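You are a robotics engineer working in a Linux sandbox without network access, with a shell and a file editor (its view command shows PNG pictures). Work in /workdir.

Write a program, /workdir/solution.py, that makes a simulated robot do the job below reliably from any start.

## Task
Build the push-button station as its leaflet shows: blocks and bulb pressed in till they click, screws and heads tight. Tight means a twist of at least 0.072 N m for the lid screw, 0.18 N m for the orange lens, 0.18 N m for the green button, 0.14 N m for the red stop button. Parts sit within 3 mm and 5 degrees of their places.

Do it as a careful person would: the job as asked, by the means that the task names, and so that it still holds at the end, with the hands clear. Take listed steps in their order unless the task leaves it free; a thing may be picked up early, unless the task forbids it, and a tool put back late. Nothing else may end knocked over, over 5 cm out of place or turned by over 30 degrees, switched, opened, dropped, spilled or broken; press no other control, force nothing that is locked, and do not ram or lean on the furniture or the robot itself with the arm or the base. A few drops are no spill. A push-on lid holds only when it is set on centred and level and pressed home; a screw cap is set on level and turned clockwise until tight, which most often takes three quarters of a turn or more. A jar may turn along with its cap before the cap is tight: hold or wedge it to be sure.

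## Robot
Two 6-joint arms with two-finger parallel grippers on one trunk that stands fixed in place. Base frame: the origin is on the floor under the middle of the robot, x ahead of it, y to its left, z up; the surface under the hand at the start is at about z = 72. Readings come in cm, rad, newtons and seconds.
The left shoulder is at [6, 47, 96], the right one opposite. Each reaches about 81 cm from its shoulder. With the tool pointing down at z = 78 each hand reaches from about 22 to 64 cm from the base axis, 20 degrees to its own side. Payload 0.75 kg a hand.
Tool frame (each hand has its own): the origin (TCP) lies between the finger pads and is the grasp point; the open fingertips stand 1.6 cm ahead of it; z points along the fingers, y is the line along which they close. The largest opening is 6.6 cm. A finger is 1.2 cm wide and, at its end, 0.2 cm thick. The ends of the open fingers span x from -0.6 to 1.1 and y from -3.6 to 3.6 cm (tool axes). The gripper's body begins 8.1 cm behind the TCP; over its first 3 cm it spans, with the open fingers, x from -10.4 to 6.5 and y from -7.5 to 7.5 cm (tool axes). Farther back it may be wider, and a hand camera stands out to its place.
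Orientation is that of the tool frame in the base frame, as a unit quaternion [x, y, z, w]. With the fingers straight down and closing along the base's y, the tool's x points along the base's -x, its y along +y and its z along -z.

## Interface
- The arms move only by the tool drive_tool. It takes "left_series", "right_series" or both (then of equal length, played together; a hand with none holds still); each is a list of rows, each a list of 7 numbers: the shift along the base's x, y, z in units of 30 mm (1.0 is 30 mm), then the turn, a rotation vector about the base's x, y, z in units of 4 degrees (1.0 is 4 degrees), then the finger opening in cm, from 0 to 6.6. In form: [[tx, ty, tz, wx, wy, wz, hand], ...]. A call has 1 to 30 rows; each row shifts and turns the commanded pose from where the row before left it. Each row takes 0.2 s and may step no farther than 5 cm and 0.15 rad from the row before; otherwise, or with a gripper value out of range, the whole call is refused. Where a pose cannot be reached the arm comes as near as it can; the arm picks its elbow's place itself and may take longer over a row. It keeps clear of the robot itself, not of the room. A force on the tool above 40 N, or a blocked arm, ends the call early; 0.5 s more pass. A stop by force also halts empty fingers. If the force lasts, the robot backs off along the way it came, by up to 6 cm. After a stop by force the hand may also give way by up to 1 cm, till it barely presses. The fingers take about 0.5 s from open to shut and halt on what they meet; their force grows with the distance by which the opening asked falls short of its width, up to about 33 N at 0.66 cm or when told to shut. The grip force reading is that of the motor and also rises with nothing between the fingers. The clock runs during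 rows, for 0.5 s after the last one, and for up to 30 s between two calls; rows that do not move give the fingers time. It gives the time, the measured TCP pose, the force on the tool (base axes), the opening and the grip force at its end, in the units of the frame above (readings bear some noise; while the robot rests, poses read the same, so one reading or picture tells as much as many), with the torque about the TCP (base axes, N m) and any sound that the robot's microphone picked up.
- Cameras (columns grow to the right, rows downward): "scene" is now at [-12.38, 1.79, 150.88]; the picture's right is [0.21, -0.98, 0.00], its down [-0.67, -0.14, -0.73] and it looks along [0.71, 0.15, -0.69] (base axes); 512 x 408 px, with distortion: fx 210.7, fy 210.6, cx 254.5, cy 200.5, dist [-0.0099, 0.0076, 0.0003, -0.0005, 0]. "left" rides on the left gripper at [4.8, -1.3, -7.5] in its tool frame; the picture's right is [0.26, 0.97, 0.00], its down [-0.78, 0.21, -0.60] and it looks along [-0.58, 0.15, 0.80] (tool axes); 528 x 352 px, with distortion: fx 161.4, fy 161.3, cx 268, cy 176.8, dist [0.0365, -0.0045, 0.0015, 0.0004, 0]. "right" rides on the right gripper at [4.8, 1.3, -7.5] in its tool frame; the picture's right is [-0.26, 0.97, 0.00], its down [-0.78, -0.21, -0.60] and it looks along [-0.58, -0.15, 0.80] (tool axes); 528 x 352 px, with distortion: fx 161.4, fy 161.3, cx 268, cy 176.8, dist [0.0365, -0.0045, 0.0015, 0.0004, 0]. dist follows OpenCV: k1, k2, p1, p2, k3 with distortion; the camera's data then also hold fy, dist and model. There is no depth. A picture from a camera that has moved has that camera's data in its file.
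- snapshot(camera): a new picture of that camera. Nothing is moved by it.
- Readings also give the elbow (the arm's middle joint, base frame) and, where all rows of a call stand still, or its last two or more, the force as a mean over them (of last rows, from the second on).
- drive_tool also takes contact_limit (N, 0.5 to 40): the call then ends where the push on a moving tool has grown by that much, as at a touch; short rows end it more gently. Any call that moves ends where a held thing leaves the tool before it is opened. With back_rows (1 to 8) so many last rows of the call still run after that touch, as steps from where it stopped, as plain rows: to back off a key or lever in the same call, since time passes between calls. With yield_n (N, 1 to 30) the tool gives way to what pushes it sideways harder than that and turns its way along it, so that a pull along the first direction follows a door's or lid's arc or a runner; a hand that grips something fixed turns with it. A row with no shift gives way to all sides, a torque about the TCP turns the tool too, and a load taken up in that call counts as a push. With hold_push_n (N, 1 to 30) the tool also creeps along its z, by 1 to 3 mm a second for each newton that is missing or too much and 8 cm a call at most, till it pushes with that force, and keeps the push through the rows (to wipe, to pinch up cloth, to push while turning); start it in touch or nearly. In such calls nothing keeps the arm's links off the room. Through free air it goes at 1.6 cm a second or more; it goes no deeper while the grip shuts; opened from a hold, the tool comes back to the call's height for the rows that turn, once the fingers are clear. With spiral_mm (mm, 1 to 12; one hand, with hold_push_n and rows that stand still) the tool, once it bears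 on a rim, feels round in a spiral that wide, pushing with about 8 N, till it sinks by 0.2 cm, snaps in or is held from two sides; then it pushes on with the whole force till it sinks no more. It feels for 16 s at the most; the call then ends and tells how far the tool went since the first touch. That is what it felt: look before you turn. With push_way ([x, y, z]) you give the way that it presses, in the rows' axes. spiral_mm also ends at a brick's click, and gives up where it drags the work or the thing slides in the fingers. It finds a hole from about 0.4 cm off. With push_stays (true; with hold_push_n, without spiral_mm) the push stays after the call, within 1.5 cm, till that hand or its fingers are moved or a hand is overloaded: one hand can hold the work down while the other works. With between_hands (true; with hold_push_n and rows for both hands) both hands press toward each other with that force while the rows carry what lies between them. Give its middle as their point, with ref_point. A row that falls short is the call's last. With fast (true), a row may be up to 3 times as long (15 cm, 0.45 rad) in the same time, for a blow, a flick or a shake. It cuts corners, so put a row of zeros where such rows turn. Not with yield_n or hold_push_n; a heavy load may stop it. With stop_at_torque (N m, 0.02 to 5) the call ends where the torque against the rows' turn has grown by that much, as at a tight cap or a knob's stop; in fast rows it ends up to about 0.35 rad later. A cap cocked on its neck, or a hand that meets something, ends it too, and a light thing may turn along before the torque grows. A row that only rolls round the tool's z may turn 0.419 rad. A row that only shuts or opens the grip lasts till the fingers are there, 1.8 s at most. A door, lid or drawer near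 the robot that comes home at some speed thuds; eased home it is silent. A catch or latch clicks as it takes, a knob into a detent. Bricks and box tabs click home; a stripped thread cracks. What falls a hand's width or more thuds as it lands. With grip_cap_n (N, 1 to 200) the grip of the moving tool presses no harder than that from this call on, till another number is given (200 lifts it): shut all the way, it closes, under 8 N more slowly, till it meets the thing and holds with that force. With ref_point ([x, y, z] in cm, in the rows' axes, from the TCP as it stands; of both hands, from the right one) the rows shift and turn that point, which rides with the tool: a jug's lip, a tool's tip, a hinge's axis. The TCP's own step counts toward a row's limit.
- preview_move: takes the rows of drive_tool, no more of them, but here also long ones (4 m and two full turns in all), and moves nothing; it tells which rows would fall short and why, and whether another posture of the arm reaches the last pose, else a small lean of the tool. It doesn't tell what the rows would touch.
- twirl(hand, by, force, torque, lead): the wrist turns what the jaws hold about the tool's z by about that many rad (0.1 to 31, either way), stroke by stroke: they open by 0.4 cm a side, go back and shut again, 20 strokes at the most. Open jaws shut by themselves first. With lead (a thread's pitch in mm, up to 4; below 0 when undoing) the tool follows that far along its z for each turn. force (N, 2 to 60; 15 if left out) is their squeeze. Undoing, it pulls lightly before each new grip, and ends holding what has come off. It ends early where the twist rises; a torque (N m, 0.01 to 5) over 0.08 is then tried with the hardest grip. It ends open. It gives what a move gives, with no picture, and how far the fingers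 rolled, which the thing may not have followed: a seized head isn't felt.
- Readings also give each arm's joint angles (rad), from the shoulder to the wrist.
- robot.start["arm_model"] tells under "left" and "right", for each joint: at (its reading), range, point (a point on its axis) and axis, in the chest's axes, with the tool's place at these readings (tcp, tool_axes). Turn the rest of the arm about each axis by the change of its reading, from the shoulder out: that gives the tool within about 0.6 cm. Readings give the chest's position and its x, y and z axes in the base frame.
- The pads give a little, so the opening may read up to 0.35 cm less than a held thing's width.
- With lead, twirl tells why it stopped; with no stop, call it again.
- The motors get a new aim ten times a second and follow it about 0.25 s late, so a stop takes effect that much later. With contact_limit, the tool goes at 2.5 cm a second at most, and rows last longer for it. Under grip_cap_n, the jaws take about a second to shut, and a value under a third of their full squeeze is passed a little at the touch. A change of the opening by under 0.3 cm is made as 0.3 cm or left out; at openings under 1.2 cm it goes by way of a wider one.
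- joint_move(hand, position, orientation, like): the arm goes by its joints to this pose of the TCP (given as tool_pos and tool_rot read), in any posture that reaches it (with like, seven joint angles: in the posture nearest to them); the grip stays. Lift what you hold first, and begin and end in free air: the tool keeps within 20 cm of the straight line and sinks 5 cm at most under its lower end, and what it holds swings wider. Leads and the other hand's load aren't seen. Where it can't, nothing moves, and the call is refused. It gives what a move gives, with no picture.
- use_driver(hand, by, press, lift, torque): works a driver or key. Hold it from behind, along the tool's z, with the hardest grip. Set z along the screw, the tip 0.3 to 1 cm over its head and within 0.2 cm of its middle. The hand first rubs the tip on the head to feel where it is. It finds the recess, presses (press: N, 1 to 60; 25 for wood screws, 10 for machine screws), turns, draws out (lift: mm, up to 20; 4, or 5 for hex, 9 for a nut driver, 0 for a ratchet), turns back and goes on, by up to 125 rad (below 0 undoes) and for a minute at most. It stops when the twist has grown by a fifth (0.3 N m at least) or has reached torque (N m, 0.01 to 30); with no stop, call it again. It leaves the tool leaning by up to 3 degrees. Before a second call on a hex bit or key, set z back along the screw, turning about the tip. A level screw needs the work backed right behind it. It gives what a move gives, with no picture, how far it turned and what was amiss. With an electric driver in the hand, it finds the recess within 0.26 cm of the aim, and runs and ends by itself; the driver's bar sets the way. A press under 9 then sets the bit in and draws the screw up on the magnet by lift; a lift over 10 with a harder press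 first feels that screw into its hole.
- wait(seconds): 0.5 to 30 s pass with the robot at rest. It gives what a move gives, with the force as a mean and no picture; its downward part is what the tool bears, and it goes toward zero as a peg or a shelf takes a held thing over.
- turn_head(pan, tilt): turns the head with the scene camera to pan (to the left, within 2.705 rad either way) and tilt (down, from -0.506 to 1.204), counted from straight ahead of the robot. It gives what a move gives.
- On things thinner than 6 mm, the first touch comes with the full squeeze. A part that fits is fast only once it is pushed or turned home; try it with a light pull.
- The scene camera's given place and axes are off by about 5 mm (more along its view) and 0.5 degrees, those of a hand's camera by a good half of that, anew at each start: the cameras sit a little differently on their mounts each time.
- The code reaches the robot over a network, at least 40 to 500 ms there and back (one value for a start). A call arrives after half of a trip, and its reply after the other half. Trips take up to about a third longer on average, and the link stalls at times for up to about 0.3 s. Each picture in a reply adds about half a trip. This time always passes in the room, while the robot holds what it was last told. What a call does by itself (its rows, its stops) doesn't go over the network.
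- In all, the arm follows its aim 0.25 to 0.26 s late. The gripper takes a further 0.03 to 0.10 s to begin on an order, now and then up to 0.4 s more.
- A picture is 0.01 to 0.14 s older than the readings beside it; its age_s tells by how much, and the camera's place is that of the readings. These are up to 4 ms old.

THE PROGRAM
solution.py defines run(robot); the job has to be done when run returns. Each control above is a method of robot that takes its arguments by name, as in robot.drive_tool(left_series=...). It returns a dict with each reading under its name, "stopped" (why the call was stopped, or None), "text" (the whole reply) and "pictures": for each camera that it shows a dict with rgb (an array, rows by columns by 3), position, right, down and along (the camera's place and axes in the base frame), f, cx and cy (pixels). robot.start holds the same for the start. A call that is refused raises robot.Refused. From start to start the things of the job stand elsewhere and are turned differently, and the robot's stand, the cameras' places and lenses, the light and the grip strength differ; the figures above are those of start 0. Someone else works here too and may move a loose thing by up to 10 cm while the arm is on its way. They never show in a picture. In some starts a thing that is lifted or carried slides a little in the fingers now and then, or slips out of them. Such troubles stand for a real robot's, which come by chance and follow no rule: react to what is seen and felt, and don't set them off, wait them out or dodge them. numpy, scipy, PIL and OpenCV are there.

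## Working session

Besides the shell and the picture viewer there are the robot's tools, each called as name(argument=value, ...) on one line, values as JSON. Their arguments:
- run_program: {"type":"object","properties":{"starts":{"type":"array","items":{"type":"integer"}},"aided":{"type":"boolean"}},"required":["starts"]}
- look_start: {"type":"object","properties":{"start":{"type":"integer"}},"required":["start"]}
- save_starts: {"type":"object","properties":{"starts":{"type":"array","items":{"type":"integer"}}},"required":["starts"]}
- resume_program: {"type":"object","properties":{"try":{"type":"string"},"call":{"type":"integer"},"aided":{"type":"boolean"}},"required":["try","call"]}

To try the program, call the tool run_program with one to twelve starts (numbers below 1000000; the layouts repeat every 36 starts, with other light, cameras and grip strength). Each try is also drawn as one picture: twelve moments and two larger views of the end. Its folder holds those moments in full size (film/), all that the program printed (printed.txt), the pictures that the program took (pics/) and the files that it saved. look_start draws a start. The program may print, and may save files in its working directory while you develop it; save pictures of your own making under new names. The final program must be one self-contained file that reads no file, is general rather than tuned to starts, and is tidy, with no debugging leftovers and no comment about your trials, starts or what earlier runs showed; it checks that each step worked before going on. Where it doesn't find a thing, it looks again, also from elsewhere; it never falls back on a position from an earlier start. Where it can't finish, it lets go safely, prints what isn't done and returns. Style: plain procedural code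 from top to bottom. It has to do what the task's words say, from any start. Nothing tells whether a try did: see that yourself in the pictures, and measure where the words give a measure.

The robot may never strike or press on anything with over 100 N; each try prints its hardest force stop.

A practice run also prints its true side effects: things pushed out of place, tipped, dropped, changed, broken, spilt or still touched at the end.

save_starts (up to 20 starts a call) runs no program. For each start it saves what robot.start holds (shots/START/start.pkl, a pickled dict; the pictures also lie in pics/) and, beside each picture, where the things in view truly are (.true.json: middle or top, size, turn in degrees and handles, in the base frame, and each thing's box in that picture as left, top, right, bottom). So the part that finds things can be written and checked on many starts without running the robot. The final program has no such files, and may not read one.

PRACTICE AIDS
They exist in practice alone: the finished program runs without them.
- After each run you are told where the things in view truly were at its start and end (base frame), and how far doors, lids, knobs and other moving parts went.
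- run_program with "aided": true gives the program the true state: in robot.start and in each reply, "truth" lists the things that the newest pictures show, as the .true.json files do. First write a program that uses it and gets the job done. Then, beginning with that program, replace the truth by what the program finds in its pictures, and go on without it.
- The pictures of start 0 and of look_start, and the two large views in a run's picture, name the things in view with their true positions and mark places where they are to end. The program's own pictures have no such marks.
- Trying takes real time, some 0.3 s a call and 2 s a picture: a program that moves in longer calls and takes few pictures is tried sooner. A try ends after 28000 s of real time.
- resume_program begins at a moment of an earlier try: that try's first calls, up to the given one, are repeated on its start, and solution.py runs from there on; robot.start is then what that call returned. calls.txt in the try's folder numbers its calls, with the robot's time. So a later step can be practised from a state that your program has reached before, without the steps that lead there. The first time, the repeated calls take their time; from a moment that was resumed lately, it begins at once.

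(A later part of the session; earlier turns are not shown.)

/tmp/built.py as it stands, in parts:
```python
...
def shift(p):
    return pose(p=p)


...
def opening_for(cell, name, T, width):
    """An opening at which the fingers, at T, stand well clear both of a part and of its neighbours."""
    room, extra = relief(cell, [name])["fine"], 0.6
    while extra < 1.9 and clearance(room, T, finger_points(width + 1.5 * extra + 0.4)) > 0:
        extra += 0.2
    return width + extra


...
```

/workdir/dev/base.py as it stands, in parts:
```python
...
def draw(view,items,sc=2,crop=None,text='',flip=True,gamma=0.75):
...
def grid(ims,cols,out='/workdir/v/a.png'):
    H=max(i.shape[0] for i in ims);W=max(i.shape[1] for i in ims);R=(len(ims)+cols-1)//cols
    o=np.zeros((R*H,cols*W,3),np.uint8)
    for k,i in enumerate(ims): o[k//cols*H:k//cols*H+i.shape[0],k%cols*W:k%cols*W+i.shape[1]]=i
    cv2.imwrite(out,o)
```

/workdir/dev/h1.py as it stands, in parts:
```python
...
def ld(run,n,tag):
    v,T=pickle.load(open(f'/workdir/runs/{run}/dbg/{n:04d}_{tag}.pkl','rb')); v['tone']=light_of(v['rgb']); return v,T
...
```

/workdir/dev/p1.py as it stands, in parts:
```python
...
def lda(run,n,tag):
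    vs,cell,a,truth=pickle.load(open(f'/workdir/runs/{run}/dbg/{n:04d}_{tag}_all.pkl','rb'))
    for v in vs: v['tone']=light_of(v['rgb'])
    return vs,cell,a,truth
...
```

```bash
cd /workdir; cat src/50_survey.py; cat dev/ed.py dev/t.sh dev/m.py dev/q8.py; cat dev/base.py | head -50; ls runs | tail -15
```

```text
# ---------------------------------------------------------------- survey and calibration

def pointing(hand, place, tilt, swing=0.0, roll=0.0):
    """A tool pose whose fingers lean by tilt, away from the shoulder and then swung aside (degrees)."""
    x, y = (np.asarray(place) - shoulder(hand))[:2]
    swing = radians(swing) * SIDE[hand]
    return pose(rot_z(atan2(y, x) + swing) @ rot_y(-radians(tilt)) @ DOWN @ rot_z(swing + radians(roll) * SIDE[hand]), place)


def viewpoint(cell, arm, spot, ahead, tilt=0.0, swing=0.0, roll=0.0):
    """A tool pose that points at a spot from a distance; it leans or stands back as far as reach and room ask."""
    room, cloud = relief(cell)["wide"], np.vstack([finger_points(6.6), BODY_POINTS])
    for _ in range(60):
        T = pointing(arm["hand"], spot, tilt, swing, roll) @ shift(-ahead * Z)
        q = readings_for(arm, T)
        if q[2] < 0.6 or q[1] > 1.15:
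            tilt, swing, ahead = min(tilt + 3, 50), 0.9 * swing, ahead + (tilt == 50)
        elif q[4] < 0.35:
            tilt -= 3
        elif clearance(room, T, cloud) < 1.5:
            ahead += 1
        else:
            break
    return T


def park(cell, arm):
    T = pointing(arm["hand"], (38, 46 * SIDE[arm["hand"]], 100), 10)
    if np.linalg.norm(difference(T, tool_pose(arm))[:3]) > 6:
        travel(cell, arm, T)


def other_arm(cell, arm):
    return next(other for other in cell["arms"].values() if other is not arm)


def make_way(cell, arm):
    park(cell, other_arm(cell, arm))


def find_case(view):
    """Roughly where a view from the head shows the case's grey base amid the board's wood."""
    xs, ys = np.meshgrid(np.arange(15, 85, 0.5), np.arange(-45, 45, 0.5), indexing="ij")
    ground = sample(view["rgb"].astype(np.float32), project(view, np.stack([xs, ys, 0 * xs + 74.5], -1))[0]) + 8
    warmth = np.log(ground[..., 0] / ground[..., 2])
    wood = np.where(warmth > np.median(warmth[warmth > 0.3]) + 0.35, 0.25, warmth.clip(0.15, 0.5))
    guesses = []
    for yaw in np.radians(np.arange(-30, 31, 10)):
        grid = np.abs(np.stack(np.meshgrid(*[np.arange(-16, 16.1, 0.5)] * 2, indexing="ij"), -1) @ rot_z(yaw)[:2, :2])
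        inside, around = (grid < (5.5, 11.5)).all(-1), (grid < (8, 14.5)).all(-1)
        around &= ~inside
        score = cv2.filter2D(wood, -1, (around / around.sum() - inside / inside.sum()).astype(np.float32))
        guesses.append((score.max(), standing(xs.flat[score.argmax()], ys.flat[score.argmax()], BOARD_TOP, yaw)))
    return max(guesses, key=lambda guess: guess[0])[1]


def find_leaflet(view, board):
    """Roughly where a view from the head shows the bright leaflet behind the board."""
    edges = LEAFLET["edges"][::2]
    inward = unit(np.cross(edges[:, 6:9], edges[:, 3:6]))
    poses = np.array([board @ standing(x, y, TABLE - BOARD_TOP, radians(yaw))
                      for x, y, yaw in product(range(18, 38), range(-26, 27), range(-24, 25, 4))])
    brightness = view["rgb"].min(2).astype(np.float32)
    inside, outside = (sample(brightness, project(view, apply(poses, edges[:, :3] + k * inward))[0]) for k in (0.8, -0.8))
    return poses[(inside - outside).clip(-30, 60).mean(1).argmax()]


def find_station(cell):
    """Rough places of the case, the board and the leaflet, from the head's camera."""
    poses = cell["poses"]
    for tilt in (0.9, 1.05, 0.75):
        take_readings(cell, cell["robot"].turn_head(pan=0.0, tilt=tilt))
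        view = view_of(cell["robot"].snapshot(camera="scene")["pictures"]["scene"])
        guesses = [find_case(view)] + [poses[name] for name in poses if name == "case"]
        case, case_found, _ = best_fit([fit([view], station_shape(cell), T, lying_near(T, 1, 5), (4, 3, 2)) for T in guesses])
        guesses = [case @ shift(-4 * X)] + [poses[name] for name in poses if name == "board"]
        board, board_found, _ = best_fit([fit([view], BOARD, T, lying_near(T, 2, 5), (8, 4, 2)) for T in guesses])
        if case_found > 0.3 and board_found > 0.3:
            poses.update(board=levelled(board, BOARD_TOP), leaflet=find_leaflet(view, board))
            move_station(cell, case)
            return
    raise Setback("the case was not found")


def lying_near(T, shift_sd, turn_sd):
    return near_pose(T, (shift_sd, shift_sd, 0.01), (0.05, 0.05, turn_sd))


def survey_poses(cell, arm):
    """Poses from which a hand sees its side of the bench."""
    side, board = SIDE[arm["hand"]], cell["poses"]["board"]
    stops = [(-12, 38, 20, 0, 0, 0), (2, 40, 20, 0, 0, 60), (15, 35, 20, 10, 0, -20), (15, 20, 19, 10, 0, -30),
             (13, 4, 19, 20, 0, -40), (0, 20, 19, 0, 0, 40), (-13, 20, 19, 0, 0, -30), (-13, 2, 19, 0, 0, -50)]
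    return [viewpoint(cell, arm, apply(board, (x, y * side, 0)), *rest) for x, y, *rest in stops]


def calibration_poses(cell, arm):
    """Poses from which a hand sees the case, with its wrist bent and rolled in many ways."""
    side, case = SIDE[arm["hand"]], cell["poses"]["case"]
    stops = [(-7, -4, 11, 35, -60, -60), (-7, 8, 9, 0, 0, -150), (3, 7, 10, 35, 70, -70), (5, -4, 10, 40, 0, 0),
             (-1, 1, 10, 20, 0, 80), (-12, 14, 10, -20, 0, 150)]
    return [viewpoint(cell, arm, apply(case, (x, y * side, 4)), *rest) for x, y, *rest in stops]


def close_poses(cell, arm, spot, without=()):
    """Poses from which a hand sees a spot from near by and from three sides, as free from other things as can be."""
    others, choices = solids_about(cell, without), []
    for turn in (0, 45, -45, 90, -90):
        poses = [viewpoint(cell, arm, spot, 6, tilt, swing - turn, turn - swing) for tilt, swing in ((15, 70), (0, 0), (15, -70))]
        eyes = [(T @ MOUNT[arm["hand"]])[:3, 3] for T in poses]
        choices.append((sum(hidden(eye, spot + np.array([X, -X, Y, -Y]) + 0.6 * Z, others).sum() for eye in eyes), poses))
        if not choices[-1][0]:
            break
    return min(choices, key=lambda choice: choice[0])[1]


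def look_from(cell, arm, poses):
    make_way(cell, arm)
    views = []
    for T in poses:
        travel(cell, arm, T, 6.6)
        views.append(photograph(cell, arm))
    return views


def camera_offset(hand, views):
    """How the camera sits on its mount, from the outline of the open fingers in the mean of several pictures."""
    view = {**views[0], "tone": np.mean([v["tone"] for v in views], axis=0), "camera": MOUNT[hand], "solids": []}
    outline = moved({**fingers(view["gap"]), "solids": []}, inverse(MOUNT[hand]))
    starts = [shift((x, y, z)) @ MOUNT[hand] for x in (-0.3, 0.3) for y in (-0.3, 0.3) for z in (-0.7, 0, 0.7)]
    fits = [fit([view], outline, T, near_pose(MOUNT[hand], 0.5, 0.2), (24, 12, 5, 2)) for T in starts]
    T = best_fit(fits)[0]
    return difference(MOUNT[hand] @ inverse(T) @ MOUNT[hand], MOUNT[hand])


def locate_camera(view, scene):
    """The pose of a camera that may be some degrees off, from the edges of the scene; and the share found."""
    camera = view["camera"]
    seen = moved(scene, inverse(camera))
    turns = [(0, 0, 0), (1, 1, 1), (1, -1, -1), (-1, 1, -1), (-1, -1, 1)]
    fits = [fit([view], seen, camera @ pose(rot(0.04 * np.array(turn))), near_pose(camera, 1, 5), (14, 8, 4, 2))
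            for turn in turns]
    T, found, _ = best_fit(fits)
    return camera @ inverse(T) @ camera, found


def camera_slopes(view, errors):
    """How the camera of a view is nudged by each of its arm's errors."""
    here = camera_at(view["hand"], errors, view["q"])
    return np.stack([difference(camera_at(view["hand"], errors + 1e-5 * axis, view["q"]), here) / 1e-5
                     for axis in np.eye(17)], axis=1)


def calibrate(cell, arm, views):
    """Finds an arm's errors from its pictures of the board and the case."""
    hand, poses = arm["hand"], cell["poses"]
    expected, spread = np.r_[np.zeros(11), camera_offset(hand, views)], np.r_[ERROR_SPREAD[:11], [1e-4] * 6]
    scene = join(moved(BOARD, poses["board"]), moved(station_shape(cell), poses["case"]))
    located = [(view, *locate_camera(place_view(view, expected), scene)) for view in views]
    trust = 1 / np.r_[[0.15] * 3, [0.006] * 3]
    slopes = np.array([camera_slopes(view, expected) * trust[:, None] for view in views])
    misses = np.array([difference(camera, view["camera"]) * trust for view, camera, _ in located])
    weights = quality = np.array([found ** 4 for _, _, found in located]) / 0.6 ** 4
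    for _ in range(8):
        normal = np.einsum("n,nij,nik->jk", weights, slopes, slopes) + np.diag(spread ** -2.0)
        change = np.linalg.solve(normal, np.einsum("n,nij,ni->j", weights, slopes, misses))
        weights = quality / (1 + ((misses - slopes @ change) ** 2).mean(1))
    arm["errors"] = expected + change


def adjust_together(cell, views):
    """Refines both arms' errors and the places of board and case on all edges. Returns the lesser share found."""
    spread = np.r_[ERROR_SPREAD[:11], ERROR_SPREAD[:11], [0.7, 0.7, 0.03] * 2]
    columns = {"left": slice(0, 11), "right": slice(11, 22), "board": slice(22, 25), "case": slice(25, 28)}
    arms, poses, shapes = cell["arms"], cell["poses"], {"board": BOARD, "case": station_shape(cell)}
    for reach in (5, 3, 2, 2):
        evidence = []
        for view in views:
            errors = arms[view["hand"]]["errors"]
            by_errors = camera_slopes(place_view(view, errors), errors)[:, :11]
            for name, shape in shapes.items():
                slopes, *rest = edge_evidence(view, shape, poses[name], reach)
                lever = np.cross(poses[name][:3, 3] - view["camera"][:3, 3], slopes[:, :3])
                wide = np.zeros((len(slopes), len(spread)))
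                wide[:, columns[view["hand"]]] = -np.c_[slopes[:, :3], slopes[:, 3:] + lever] @ by_errors
                wide[:, columns[name]] = slopes[:, [0, 1, 5]]
                evidence.append((wide, *rest))
        known = np.r_[arms["left"]["errors"][:11], arms["right"]["errors"][:11], np.zeros(6)] / spread
        step = best_step(evidence, 3 * known, np.diag(3 / spread), reach)[0]
        for hand, arm in arms.items():
            arm["errors"][:11] += step[columns[hand]]
        for name in shapes:
            poses[name] = nudge(poses[name], np.insert(step[columns[name]], 2, [0, 0, 0]))
    move_station(cell, poses["case"])
    for view in views:
        place_view(view, arms[view["hand"]]["errors"])
    return min(edges_found(views, shape, poses[name]) for name, shape in shapes.items())


def survey(cell):
    """Looks over the whole bench with both hands, to calibrate them and to place the station. Returns the pictures."""
    arms, poses = cell["arms"].values(), cell["poses"]
    for arm in arms:
        park(cell, arm)
    for afresh in ("case" not in poses, True, True):
        if afresh:
            find_station(cell)
        views = []
        for arm in arms:
            own = look_from(cell, arm, survey_poses(cell, arm) + calibration_poses(cell, arm))
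            if afresh:
                calibrate(cell, arm, own)
            park(cell, arm)
            views += own
        found = adjust_together(cell, views)
        debug("survey", cell, found, dump=views)
        if found > 0.4:
            poses["leaflet"] = fit(views, LEAFLET, poses["leaflet"], lying_near(poses["leaflet"], 1, 3), (12, 6, 3))[0]
            return views
    raise Setback("the arms could not be calibrated")
import re,glob
def _f(a):
    fs=[f for f in sorted(glob.glob('/workdir/src/*.py')) if a in open(f).read()]; assert len(fs)==1,(a,fs); return fs[0]
def sub(a,b):
    f=_f(a); s=open(f).read(); assert s.count(a)==1,(a,s.count(a)); open(f,'w').write(s.replace(a,b))
def fn(name,new):
    f=_f('\ndef '+name+'('); s=open(f).read(); i=s.index('\ndef '+name+'(')+1; j=i+re.search(r'\n\n\n(?=\S)|\Z',s[i:]).start()
    open(f,'w').write((s[:i]+new.strip('\n')+s[j:] if new else s[:i]+s[j:].lstrip('\n')).rstrip('\n')+'\n')
#!/bin/bash
# t.sh run [pattern] [width]
grep -E "${2:-.}" /workdir/runs/$1/trace.txt | grep -vE "None \[.stops so far[^,]*, the hardest at [0-9]+ N.\]$" | sed -E "s/; the commanded pose is now the measured one//g; s/stopped in row [0-9]+ \((left|right) hand\)://g; s/ +/ /g; s/\[ /[/g; s/ \]/]/g; s/([ [-])0\./\1./g; s/, ' it sank.*//; s/NOTE drive_tool (None )?//" | cut -c1-${3:-170}
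import sys,glob,cv2,numpy as np
from base import grid
run=sys.argv[1]; lo,hi=int(sys.argv[2]),int(sys.argv[3]); tags=sys.argv[4].split(',') if len(sys.argv)>4 and sys.argv[4] else None; sz=int(sys.argv[5]) if len(sys.argv)>5 else 300
fs=[f for f in sorted(glob.glob(f'/workdir/runs/{run}/dbg/*.png')) if lo<=int(f.split('/')[-1][:4])<=hi and (not tags or f.split('_')[-1][:-4] in tags)]
grid([cv2.resize(cv2.imread(f),(sz,sz),interpolation=cv2.INTER_AREA) for f in fs[:30]],min(len(fs),1500//sz))
from p1 import *
import re
runs=sorted(glob.glob('/workdir/runs/04*_start*'))[int(sys.argv[1])::2]
for run in runs:
    out=[]
    for l in open(run+'/trace.txt'):
        m=re.match(r'\[(\d+) \d+s\] check (.* (plate|button|lens)) ',l)
        if not m: continue
        vs,cell,a,truth=lda(os.path.basename(run),int(m[1]),'check'); name=m[2] if m[2] in PLATES else PLATES[list(HEADS).index(m[2])]
        case=cell['poses']['case']; place=shift(PARTS[name]['place']); others=solids_about(cell,[name])
        starts=[case@place@standing(0,0,.05,y) for y in np.radians(range(-60,61,10))]
        rs=[fit(vs,PLATE,T,near_pose(T,.15,4),(4,3,2,2),others) for T in starts]
        T,f,_=best_fit(rs); y=yaw_of(inverse(case)@T); f2=max(r[1] for r in rs if abs(yaw_of(inverse(T)@r[0]))>.1)
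        out.append('%s%s:%.0f(%d/%d)'%(name[0],'' if m[2] in PLATES else 'H',np.degrees(y),100*f,100*f2))
    print(os.path.basename(run),*out,flush=True)
import glob,os,sys,pickle,time,json
os.environ.setdefault('OPENBLAS_NUM_THREADS','1')
for _f in sorted(glob.glob(os.environ.get('SRC','/workdir/src')+'/*.py')): exec(compile(open(_f).read(),_f,'exec'))
np.set_printoptions(precision=3,suppress=True,linewidth=200)
def rawview(pic):
    rgb=pic['rgb'].astype(np.float32)
    return dict(rgb=rgb,tone=cv2.GaussianBlur(255*(rgb/255)**2.2,(0,0),0.5),lens=np.array([[pic['f'],0,pic['cx']],[0,pic['fy'],pic['cy']],[0,0,1.]]),dist=np.array(pic['dist'],float),
        camera=pose(Rotation.from_matrix(np.c_[pic['right'],pic['down'],pic['along']]).as_matrix(),pic['position']),solids=[])
def draw(view,items,sc=2,crop=None,text='',flip=True,gamma=0.75):
    "items: (shape,T[,colour[,others]]); crop: (point3d, half)"
    im=(255*(np.clip(view['rgb'][...,::-1],0,255)/255.)**gamma).astype(np.uint8)
    o=np.zeros(2)
    if crop is not None:
        c=project(view,crop[0])[0] if len(crop[0])==3 else np.array(crop[0]); hw=np.ones(2,int)*crop[1]
        o=np.round(c-hw); im=cv2.warpAffine(im,np.float32([[1,0,-o[0]],[0,1,-o[1]]]),tuple(int(k) for k in 2*hw))
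    im=cv2.resize(im,None,fx=sc,fy=sc,interpolation=cv2.INTER_CUBIC)
    for it in items:
        sh,T=it[:2]; col=it[2] if len(it)>2 else (255,255,0)
        e=sh['edges'][visible_edges(view,sh,T,it[3] if len(it)>3 else ())]
        if not len(e): continue
        for u in project(view,apply(T,e[:,:3]))[0]:
            u=((u-o)+0.5)*sc-0.5
            cv2.circle(im,(int(round(u[0]*8)),int(round(u[1]*8))),5 if sc<3 else 8,col,-1,cv2.LINE_AA,3)
    if flip and view['rgb'].shape[0]==352: im=im[::-1,::-1].copy()
    for k,t in enumerate(text.split('\n')): cv2.putText(im,t,(4,14+14*k),0,0.45,(0,255,255),1)
    return im
def grid(ims,cols,out='/workdir/v/a.png'):
    H=max(i.shape[0] for i in ims);W=max(i.shape[1] for i in ims);R=(len(ims)+cols-1)//cols
    o=np.zeros((R*H,cols*W,3),np.uint8)
    for k,i in enumerate(ims): o[k//cols*H:k//cols*H+i.shape[0],k%cols*W:k%cols*W+i.shape[1]]=i
    cv2.imwrite(out,o)
040_start26
040_start28
040_start5
041_start0
041_start12
041_start16
041_start18
041_start2
041_start23
041_start25
041_start27
041_start30
041_start33
041_start35
041_start4
```

```bash
cd /workdir; dev/t.sh 041_start16 "CHECKPOINT|turned|check |SETBACK" 210 | tail -42; echo; dev/t.sh 041_start0 "CHECKPOINT|check |SETBACK" 210 | tail -28
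```

```text
[1024 1745s] check right screw .749 [.008 .006 -.063 .015 .009 -.]
[1030 1758s] check left screw .688 [.031 -.035 -.098 .001 .004 .]
[1030 1758s] CHECKPOINT put the screwdriver back cpu 60 real 2116
[1036 1771s] CHECKPOINT fit the black plate cpu 60 real 2126
[1108 1886s] check black plate .624 [-.026 -.003 .027 .042 .019 .024]
[1108 1886s] CHECKPOINT fit the white plate cpu 64 real 2238
[1153 1964s] check white plate .85 [.012 -.036 .054 .011 -.004 -.022]
[1153 1964s] CHECKPOINT fit the red plate cpu 66 real 2315
[1225 2078s] check red plate .756 [-.008 .01 .005 .002 .018 -.014]
[1225 2078s] CHECKPOINT keep the black plate straight cpu 70 real 2451
[1231 2091s] check black plate .62 [-.022 -. .009 .044 .014 .02]
[1231 2091s] CHECKPOINT fit the green button cpu 71 real 2460
[1269 2157s] check green button .643 [.047 -.009 .316 -.003 -.011 -.024]
[1269 2157s] CHECKPOINT tighten the green button cpu 74 real 2540
[1280 2183s] turned green button .144 inf .07 [-1.1 .9 .] 2.87 [(80.6, -23.0)]
[1294 2212s] turned green button .144 inf .06 [-1.7 -1.7 .7] 2.87 [(80.4, 18.0)]
[1308 2236s] turned green button .144 1.45 -.35 [-.7 -1.5 .7] 2.86 [(80.4, -64.0)]
[1322 2252s] turned green button .225 .043 -.36 [-.9 .7 -.1] 2.87 [(80.4, -68.0)]
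[1332 2268s] check green button .642 [.053 -.029 -.008 -.023 -.018 -.013]
[1332 2268s] CHECKPOINT keep the white plate straight cpu 76 real 2712
[1338 2281s] check white plate .804 [.008 -.037 .038 -.002 -.002 -.021]
[1338 2281s] CHECKPOINT fit the orange lens cpu 76 real 2721
[1376 2340s] check orange lens .712 [-.019 .029 .285 .009 .02 -.013]
[1376 2340s] CHECKPOINT tighten the orange lens cpu 79 real 2778
[1386 2363s] turned orange lens .144 inf .05 [-1. -.6 .3] 2.82 [(81.0, 27.0)]
[1400 2393s] turned orange lens .144 inf .02 [-.3 1.3 1.8] 2.82 [(80.9, 66.0)]
[1414 2418s] turned orange lens .144 1.438 -.12 [-1.1 -.1 1.9] 2.86 [(80.8, -9.0)]
[1428 2435s] turned orange lens .225 .176 -.28 [-2. -1.3 -1.2] 2.82 [(80.8, -15.0)]
[1438 2451s] check orange lens .74 [-.007 .023 -.005 .009 .011 .012]
[1438 2451s] CHECKPOINT keep the red plate straight cpu 80 real 2949
[1444 2464s] check red plate .546 [.019 -.016 -.061 .019 -.171 .021]
[1451 2483s] check red plate .473 [-.045 -.014 .139 .074 .017 -.04]
[1451 2483s] CHECKPOINT fit the red stop button cpu 81 real 2973
[1503 2573s] check red stop button .641 [.082 .066 .32 .032 -.029 -.004]
[1503 2573s] CHECKPOINT tighten the red stop button cpu 83 real 3094
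[1514 2596s] turned red stop button .112 inf .07 [-.3 1.3 .1] 3.64 [(81.1, 8.0)]
[1529 2625s] turned red stop button .112 2.215 -.05 [-1.5 -.6 2.3] 3.6 [(81.1, 252.0)]
[1544 2644s] turned red stop button .175 .159 .01 [.2 1. -1.2] 3.66 [(81.1, 244.0)]
[1554 2660s] check red stop button .679 [-.055 -.089 .11 -.039 .037 .001]
[1554 2660s] CHECKPOINT slide the case to the middle cpu 84 real 3203
[1579 2700s] CHECKPOINT push the case back cpu 85 real 3255
[1609 2744s] CHECKPOINT end cpu 86 real 3333

[1184 2077s] check white plate .686 [.051 -.032 .05 .021 -.015 -.021]
[1184 2077s] CHECKPOINT fit the red plate cpu 87 real 2464
[1255 2189s] check red plate .757 [-.004 .018 .005 .003 .011 -.015]
[1255 2189s] CHECKPOINT keep the black plate straight cpu 91 real 2587
[1261 2202s] check black plate .611 [-. .031 .009 .035 . .015]
[1261 2202s] CHECKPOINT fit the green button cpu 92 real 2596
[1312 2289s] check green button .399 [.062 .024 -.353 .017 -.059 -.007]
[1319 2307s] check green button .292 [.103 .011 -.533 .019 -.04 -.005]
[1319 2307s] SETBACK the green button does not sit in its place
[1321 2310s] SETBACK the left arm stopped: out of reach
[1445 2531s] check green button .642 [-.021 -.02 .32 -.009 .005 .002]
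[1445 2531s] CHECKPOINT tighten the green button cpu 103 real 2922
[1511 2647s] check green button .63 [-.008 -.032 .005 -.018 .001 .006]
[1511 2647s] CHECKPOINT keep the white plate straight cpu 105 real 3115
[1517 2660s] check white plate .827 [.028 -.016 .028 .01 -.012 -.02]
[1517 2660s] CHECKPOINT fit the orange lens cpu 105 real 3125
[1561 2734s] check orange lens .681 [-.022 .022 .296 .012 .006 .001]
[1561 2734s] CHECKPOINT tighten the orange lens cpu 107 real 3209
[1623 2841s] check orange lens .713 [.009 -.037 .001 -.023 .006 -.007]
[1623 2841s] CHECKPOINT keep the red plate straight cpu 108 real 3389
[1629 2855s] check red plate .747 [.007 .014 .005 -. .007 -.016]
[1629 2855s] CHECKPOINT fit the red stop button cpu 109 real 3398
[1666 2913s] check red stop button .718 [-.053 -.045 .335 -.016 .025 .014]
[1666 2913s] CHECKPOINT tighten the red stop button cpu 111 real 3460
[1730 3027s] check red stop button .761 [.053 -.138 .009 -.061 -.02 .007]
[1730 3027s] CHECKPOINT slide the case to the middle cpu 112 real 3616
[1754 3058s] CHECKPOINT push the case back cpu 112 real 3671
[1781 3100s] CHECKPOINT end cpu 113 real 3735
```

```bash
cd /workdir/dev; cat p1.py h1.py c2.py; ../dev/t.sh 041_start0 . 200 | awk -F'[][ ]' '$2>=1261 && $2<=1345'
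```

```text
from h1 import *
def lda(run,n,tag):
    vs,cell,a,truth=pickle.load(open(f'/workdir/runs/{run}/dbg/{n:04d}_{tag}_all.pkl','rb'))
    for v in vs: v['tone']=light_of(v['rgb'])
    return vs,cell,a,truth
if __name__=='__main__':
    run,n=sys.argv[1],int(sys.argv[2]); vs,cell,a,truth=lda(run,n,'inspect'); name,spot=a[0],a[2]
    T,sc=recognise(cell,vs,name,spot); print(name,sc,T); cell['poses'][name]=T; p=PARTS[name]
    room=relief(cell,[name]); g=grips_of(p)
    for arm in cell['arms'].values():
        c=holding_costs(arm,room,np.array(alike(p,T)),g); print(arm['hand'],len(g[0]),np.isfinite(c).sum(),c.min())
    im=np.uint8(((room['fine']-72)*60).clip(0,255)); c=((spot[:2]-MAP_CORNER)/MAP_STEP).astype(int)
    im=cv2.resize(im[max(c[0]-50,0):c[0]+50,c[1]-50:c[1]+50][::-1,::-1],(360,360),interpolation=0)
    grid([draw(v,[(p['shape'],T)],sc=3,crop=(spot,60)) for v in vs]+[np.dstack([im]*3)],4)
from base import *
def ld(run,n,tag):
    v,T=pickle.load(open(f'/workdir/runs/{run}/dbg/{n:04d}_{tag}.pkl','rb')); v['tone']=light_of(v['rgb']); return v,T
if __name__=='__main__':
    v0,T0=ld('017_start1',108,'hand'); H=inverse(v0['tool'])@T0; print('pads in part',apply(inverse(H),TIPS))
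    v,_=ld('017_start1',111,'hand'); res=[]; t0=time.process_time()
    for x,z,a in product((-.5,0,.5),(-.5,0,.5),(-.4,0,.4)):
        B=shift(TIPS+(x,0,z))@pose(rot_y(a))@shift(-TIPS)@H
        pr=lambda T:difference(inverse(v['tool'])@T@inverse(B)@shift(TIPS),shift(TIPS))/np.r_[.3,.03,.3,.03,.2,.03]
        T,f,l=fit([v],LAMP_BLOCK,v['tool']@B,pr,(8,4,2,2)); res.append((f,l,difference(inverse(v['tool'])@T@inverse(H)@shift(TIPS),shift(TIPS)),T))
    res.sort(key=lambda r:-r[0]); print(time.process_time()-t0)
    for r in res[:10]: print(round(r[0],2),round(r[1]),r[2],apply(inverse(r[3])@v['tool'],TIPS))
    print('gravity in tool',v0['tool'][2,:3],v['tool'][2,:3])
"crops of logged views about a case-frame point: run lo hi x,y,z half"
import sys; from base import *
run,lo,hi=sys.argv[1],int(sys.argv[2]),int(sys.argv[3]); p=np.array(eval(sys.argv[4]),float); h=int(sys.argv[5]); ims=[]
for f in sorted(glob.glob(f'/workdir/runs/{run}/dbg/*_station.pkl')):
    n=int(os.path.basename(f)[:4])
    if lo<=n<=hi:
        v,T=pickle.load(open(f,'rb')); ims.append(draw(v,[],sc=max(1,round(180/h)),crop=(apply(T,p),h),text=str(n)))
grid(ims,min(4,len(ims)))
[1261 2202s] station .742 [-.028 -.02 -.018 -.002 .008 -.002]
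[1261 2202s] station .719 [.014 -.003 -.022 -.002 .002 -.001]
[1261 2202s] station .716 [-.002 .032 .037 .001 .003 -.003]
[1261 2202s] check black plate .611 [-. .031 .009 .035 . .015]
[1261 2202s] CHECKPOINT fit the green button cpu 92 real 2596
[1267 2216s] inspect green button .611 [43.58 -43.74 73.078]
[1267 2216s] PLAN green button right True .038 3.0 [-.17 -.034 -.985] [-.148 -.091 -.985]
[1269 2220s] hover .733 [.038 -.013 -.026 -.002 -. .]
[1275 2228s] grip 2.86 3.0 [-.298 -.054 -.137 .003 .003 .005]
[1277 2229s] hand .639 [-.006 -.017 .087 -.004 -.007 .001] 2.86
[1279 2233s] hand .651 [.019 .002 -.013 .003 .007 .] 2.86
[1279 2233s] station .661 [.04 .033 .068 -.003 -.013 .01]
[1281 2236s] hand .517 [-.157 .006 .041 -.008 -.162 -.003] 2.86
[1281 2236s] station .672 [.006 .042 .115 -.001 -.014 -.001]
[1289 2255s] aligned green button 0 [.028 -.048 1.022 .002 .002 .]
[1291 2256s] lower .014 [.076 -.015 .786 .003 .001 -.] [1.8 -.5 9.6]
[1294 2259s] hand .6 [-.017 -.02 .036 .012 -.016 .006] 2.86
[1294 2259s] station .824 [.017 -.024 .035 -.002 .002 -.009]
[1296 2262s] hand .599 [-.022 .001 .026 -.005 -.007 -.002] 2.86
[1296 2262s] station .809 [-.003 -.019 .017 -.003 .001 .]
[1298 2267s] aligned green button 1 [.015 -.01 1.016 .003 .002 .004]
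[1300 2268s] lower -.047 [.028 -.009 .847 .005 .002 .006] [-1.6 -.2 10.8]
[1301 2273s] it sank and bears again, or is held from two sides ['the right tool went since the first touch: [.1, .03, -.61]'
[1301 2273s] felt [.124 .028 .245 .006 .002 .004] [.09 .24 3.66]
[1302 2273s] hand .601 [.037 .005 -.025 . -.023 -.001] 2.86
[1302 2273s] station .744 [-.001 -.007 .008 -.002 .004 -.001]
[1302 2273s] settled green button [.09 .036 .303 .017 -.02 .005] [.09 .24 3.66]
[1312 2289s] station .735 [-.042 -.037 -.039 -.003 .01 .]
[1312 2289s] station .714 [-.004 -.026 -.001 -.003 .004 .]
[1312 2289s] station .724 [-.014 .048 .028 .002 .004 -.003]
[1312 2289s] check green button .399 [.062 .024 -.353 .017 -.059 -.007]
[1319 2307s] station .648 [-.031 -.013 .04 -.003 .009 .001]
[1319 2307s] station .715 [-.007 -.008 -.001 -.005 .009 -.001]
[1319 2307s] station .752 [-.057 .037 .008 -. .006 -.002]
[1319 2307s] check green button .292 [.103 .011 -.533 .019 -.04 -.005]
[1319 2307s] SETBACK the green button does not sit in its place
[1321 2310s] ['left hand out of reach, approached as far as the arm can: row 5 (row 5: the arm is stretched; short by .8 cm and .0 rad)']
[1321 2310s] SETBACK the left arm stopped: out of reach
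```

```bash
cd /workdir/dev; python c2.py 041_start0 1302 1319 "(0,0,7)" 60; ../dev/t.sh 041_start0 . 200 | awk -F'[][ ]' '$2>=1321 && $2<=1445' | cut -c1-150
```

```text
[1321 2310s] ['left hand out of reach, approached as far as the arm can: row 5 (row 5: the arm is stretched; short by .8 cm and .0 rad)']
[1321 2310s] SETBACK the left arm stopped: out of reach
[1383 2427s] survey .698
[1389 2441s] inspect green button .507 [47.85 -4.159 74.392]
[1389 2441s] PLAN green button right False 2.744 3.0 [.178 .022 -.984] [-.168 .045 -.985]
[1391 2446s] hover .674 [.001 .012 -.023 -.002 .011 .007]
[1398 2456s] grip 2.88 3.0 [-.037 .061 -.095 .011 -.011 .006]
[1400 2457s] hand .527 [-.055 -.023 .115 -.003 -.017 .007] 2.88
[1403 2468s] hand .583 [-.007 -.001 .015 . .005 -.003] 2.88
[1415 2486s] inspect green button .451 [40.039 -28.059 74.368]
[1415 2486s] PLAN green button right True .778 3.0 [-.737 .2 -.646] [-.626 .148 -.766]
[1417 2490s] hover .685 [-.08 .028 -.058 -.001 -.004 -.021]
[1423 2497s] grip 2.86 3.0 [.051 -.017 -.137 .004 .001 .003]
[1425 2498s] hand .605 [.171 -.036 .095 -.002 -.054 .005] 2.86
[1427 2504s] hand .754 [.066 .006 .103 -.004 .015 -.015] 2.86
[1427 2504s] station .754 [-.066 -.049 -.065 -.002 .005 -.002]
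[1429 2507s] hand .741 [.011 .01 -.015 -.005 .003 -.005] 2.86
[1429 2507s] station .727 [-.016 .019 -.032 .001 .006 .001]
[1432 2514s] aligned green button 0 [-.034 .005 .98 .007 -.008 .006]
[1435 2517s] lower .518 [-.08 -.025 .282 .005 -.004 .006] [-2.2 . 1.4]
[1436 2517s] hand .709 [-.013 -.011 .012 .005 -.007 .006] 2.86
[1436 2517s] station .757 [.036 -.001 -.052 .002 .002 -.001]
[1436 2517s] settled green button [-.089 -.035 .286 -.005 -.005 .006] [-2.2 . 1.4]
[1445 2531s] station .738 [.038 -.027 -.058 -.004 .004 -.001]
[1445 2531s] station .715 [.053 .018 -.029 -.002 .001 .001]
[1445 2531s] station .724 [.049 .069 -.023 .002 .001 -.]
[1445 2531s] check green button .642 [-.021 -.02 .32 -.009 .005 .002]
[1445 2531s] CHECKPOINT tighten the green button cpu 103 real 2922
```

View /workdir/v/a.png

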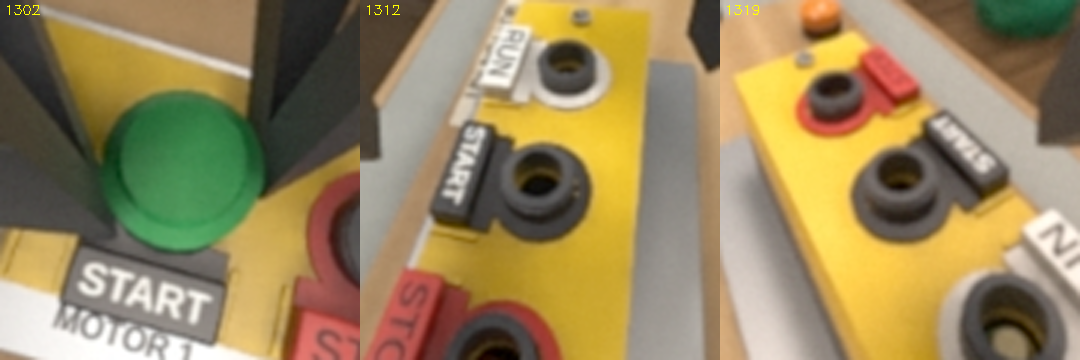

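```bash
cd /workdir/runs/041_start0; awk '$1>=1298 && $1<=1313' calls.txt | cut -c1-260; ls pics | awk -F_ '$1>=0' | tail -400 | head -0; ls pics | grep png | wc -l; cat printed.txt | tail; ls
```

```text
1298 2266.7 s drive_tool
1299 2267.5 s drive_tool
1300 2268.3 s drive_tool
1301 2272.9 s drive_tool
1302 2273.0 s snapshot
1303 2274.8 s drive_tool
1304 2276.2 s drive_tool
1305 2277.9 s drive_tool
1306 2278.7 s joint_move
1307 2281.7 s drive_tool
1308 2281.8 s snapshot
1309 2285.2 s drive_tool
1310 2285.3 s snapshot
1311 2288.6 s drive_tool
1312 2288.7 s snapshot
1313 2295.1 s drive_tool
437
calls.txt
ck
dbg
film
film.png
pics
printed.txt
solution.py
trace.txt
```

```bash
cd /workdir/dev; python - <<'EOF'
from p1 import *
vs,cell,a,truth=lda('041_start0',1312,'check')
case=cell['poses']['case']; print(case[:3,3]); 
v,T=ld('041_start0',1302,'station')
print(v['tool'], v['gap'])
grid([draw(x,[],sc=1) for x in [v]+vs],2)
for x in vs: print(x['tool'][:3,3]-case[:3,3])
print(truth.get('green button'))
EOF
```

```text
[ 37.015 -11.774  72.9  ]
[[ -0.792  -0.53   -0.302  37.476]
 [ -0.497   0.848  -0.185 -11.459]
 [  0.354   0.003  -0.935  81.563]
 [  0.      0.      0.      1.   ]] 2.86
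[-1.333  0.857 14.311]
[ 0.089  0.121 14.415]
[ 0.969 -1.175 14.301]
{'name': 'green button', 'centre': [47.7, -4.3, 74.4], 'size': [3.0, 3.0, 1.8], 'yaw': 97.0, 'tilt': 90, 'foot_top_z': [72.3, 76.5]}
```

View /workdir/v/a.png

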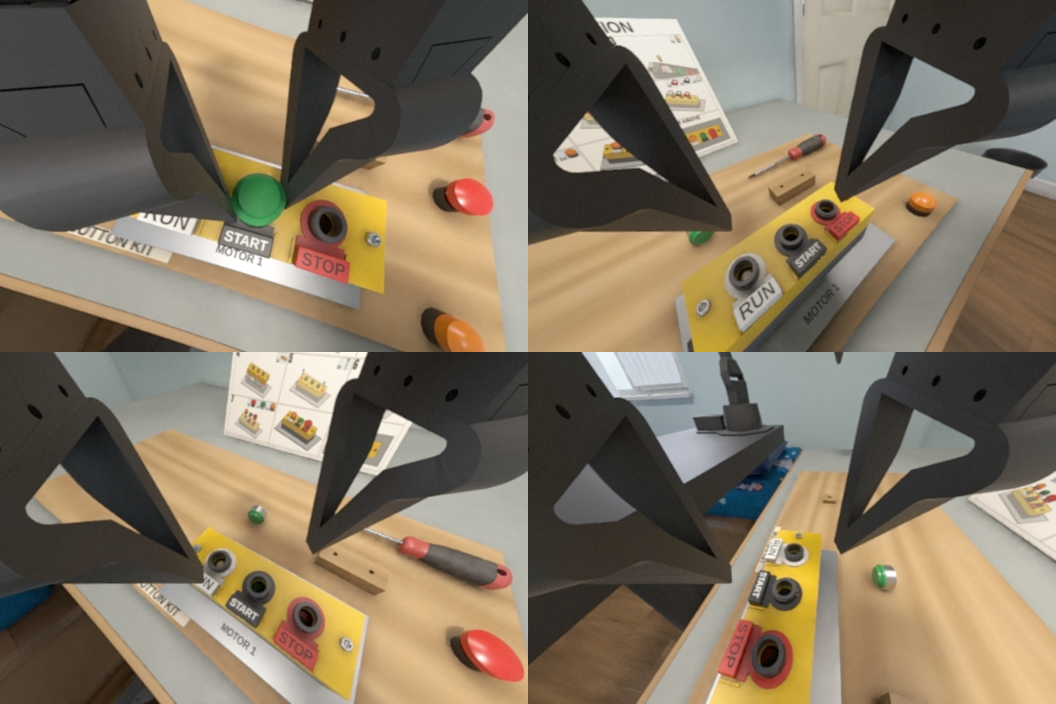

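```bash
cd /workdir/dev; python - <<'EOF'
from p1 import *
vs,cell,a,truth=lda('041_start0',1312,'check')
v,T=ld('041_start0',1302,'station')
print(opening_for(cell,'green button',v['tool'],2.96), [opening_for(cell,'green button',shift(k*Z)@v['tool'],2.96) for k in (.2,.5,1)])
EOF
grep -E "^\[130[0-9] " ../runs/041_start0/trace.txt | cut -c1-400; grep -h "heard" ../runs/04*/trace.txt | grep -v "snap\|click" | cut -c1-200 | head -20
```

```text
4.96 [4.96, 4.96, 4.96]
[1300 2268s] lower -0.047 [ 0.028 -0.009  0.847  0.005  0.002  0.006] [-1.6 -0.2 10.8]
[1301 2273s] NOTE drive_tool stopped in row 3 (right hand): it sank and bears again, or is held from two sides; the commanded pose is now the measured one ['the right tool went since the first touch: [0.1, 0.03, -0.61]', 'stopped in row 3 (right hand): it sank and bears again, or is held from two sides; the commanded pose is now the measured one']
[1301 2273s] felt [0.124 0.028 0.245 0.006 0.002 0.004] [0.09 0.24 3.66]
[1302 2273s] hand 0.601 [ 0.037  0.005 -0.025  0.    -0.023 -0.001] 2.86
[1302 2273s] station 0.744 [-0.001 -0.007  0.008 -0.002  0.004 -0.001]
[1302 2273s] settled green button [ 0.09   0.036  0.303  0.017 -0.02   0.005] [0.09 0.24 3.66]
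[150 287s] NOTE drive_tool None ['heard: thud, thud, thud, thud']
```

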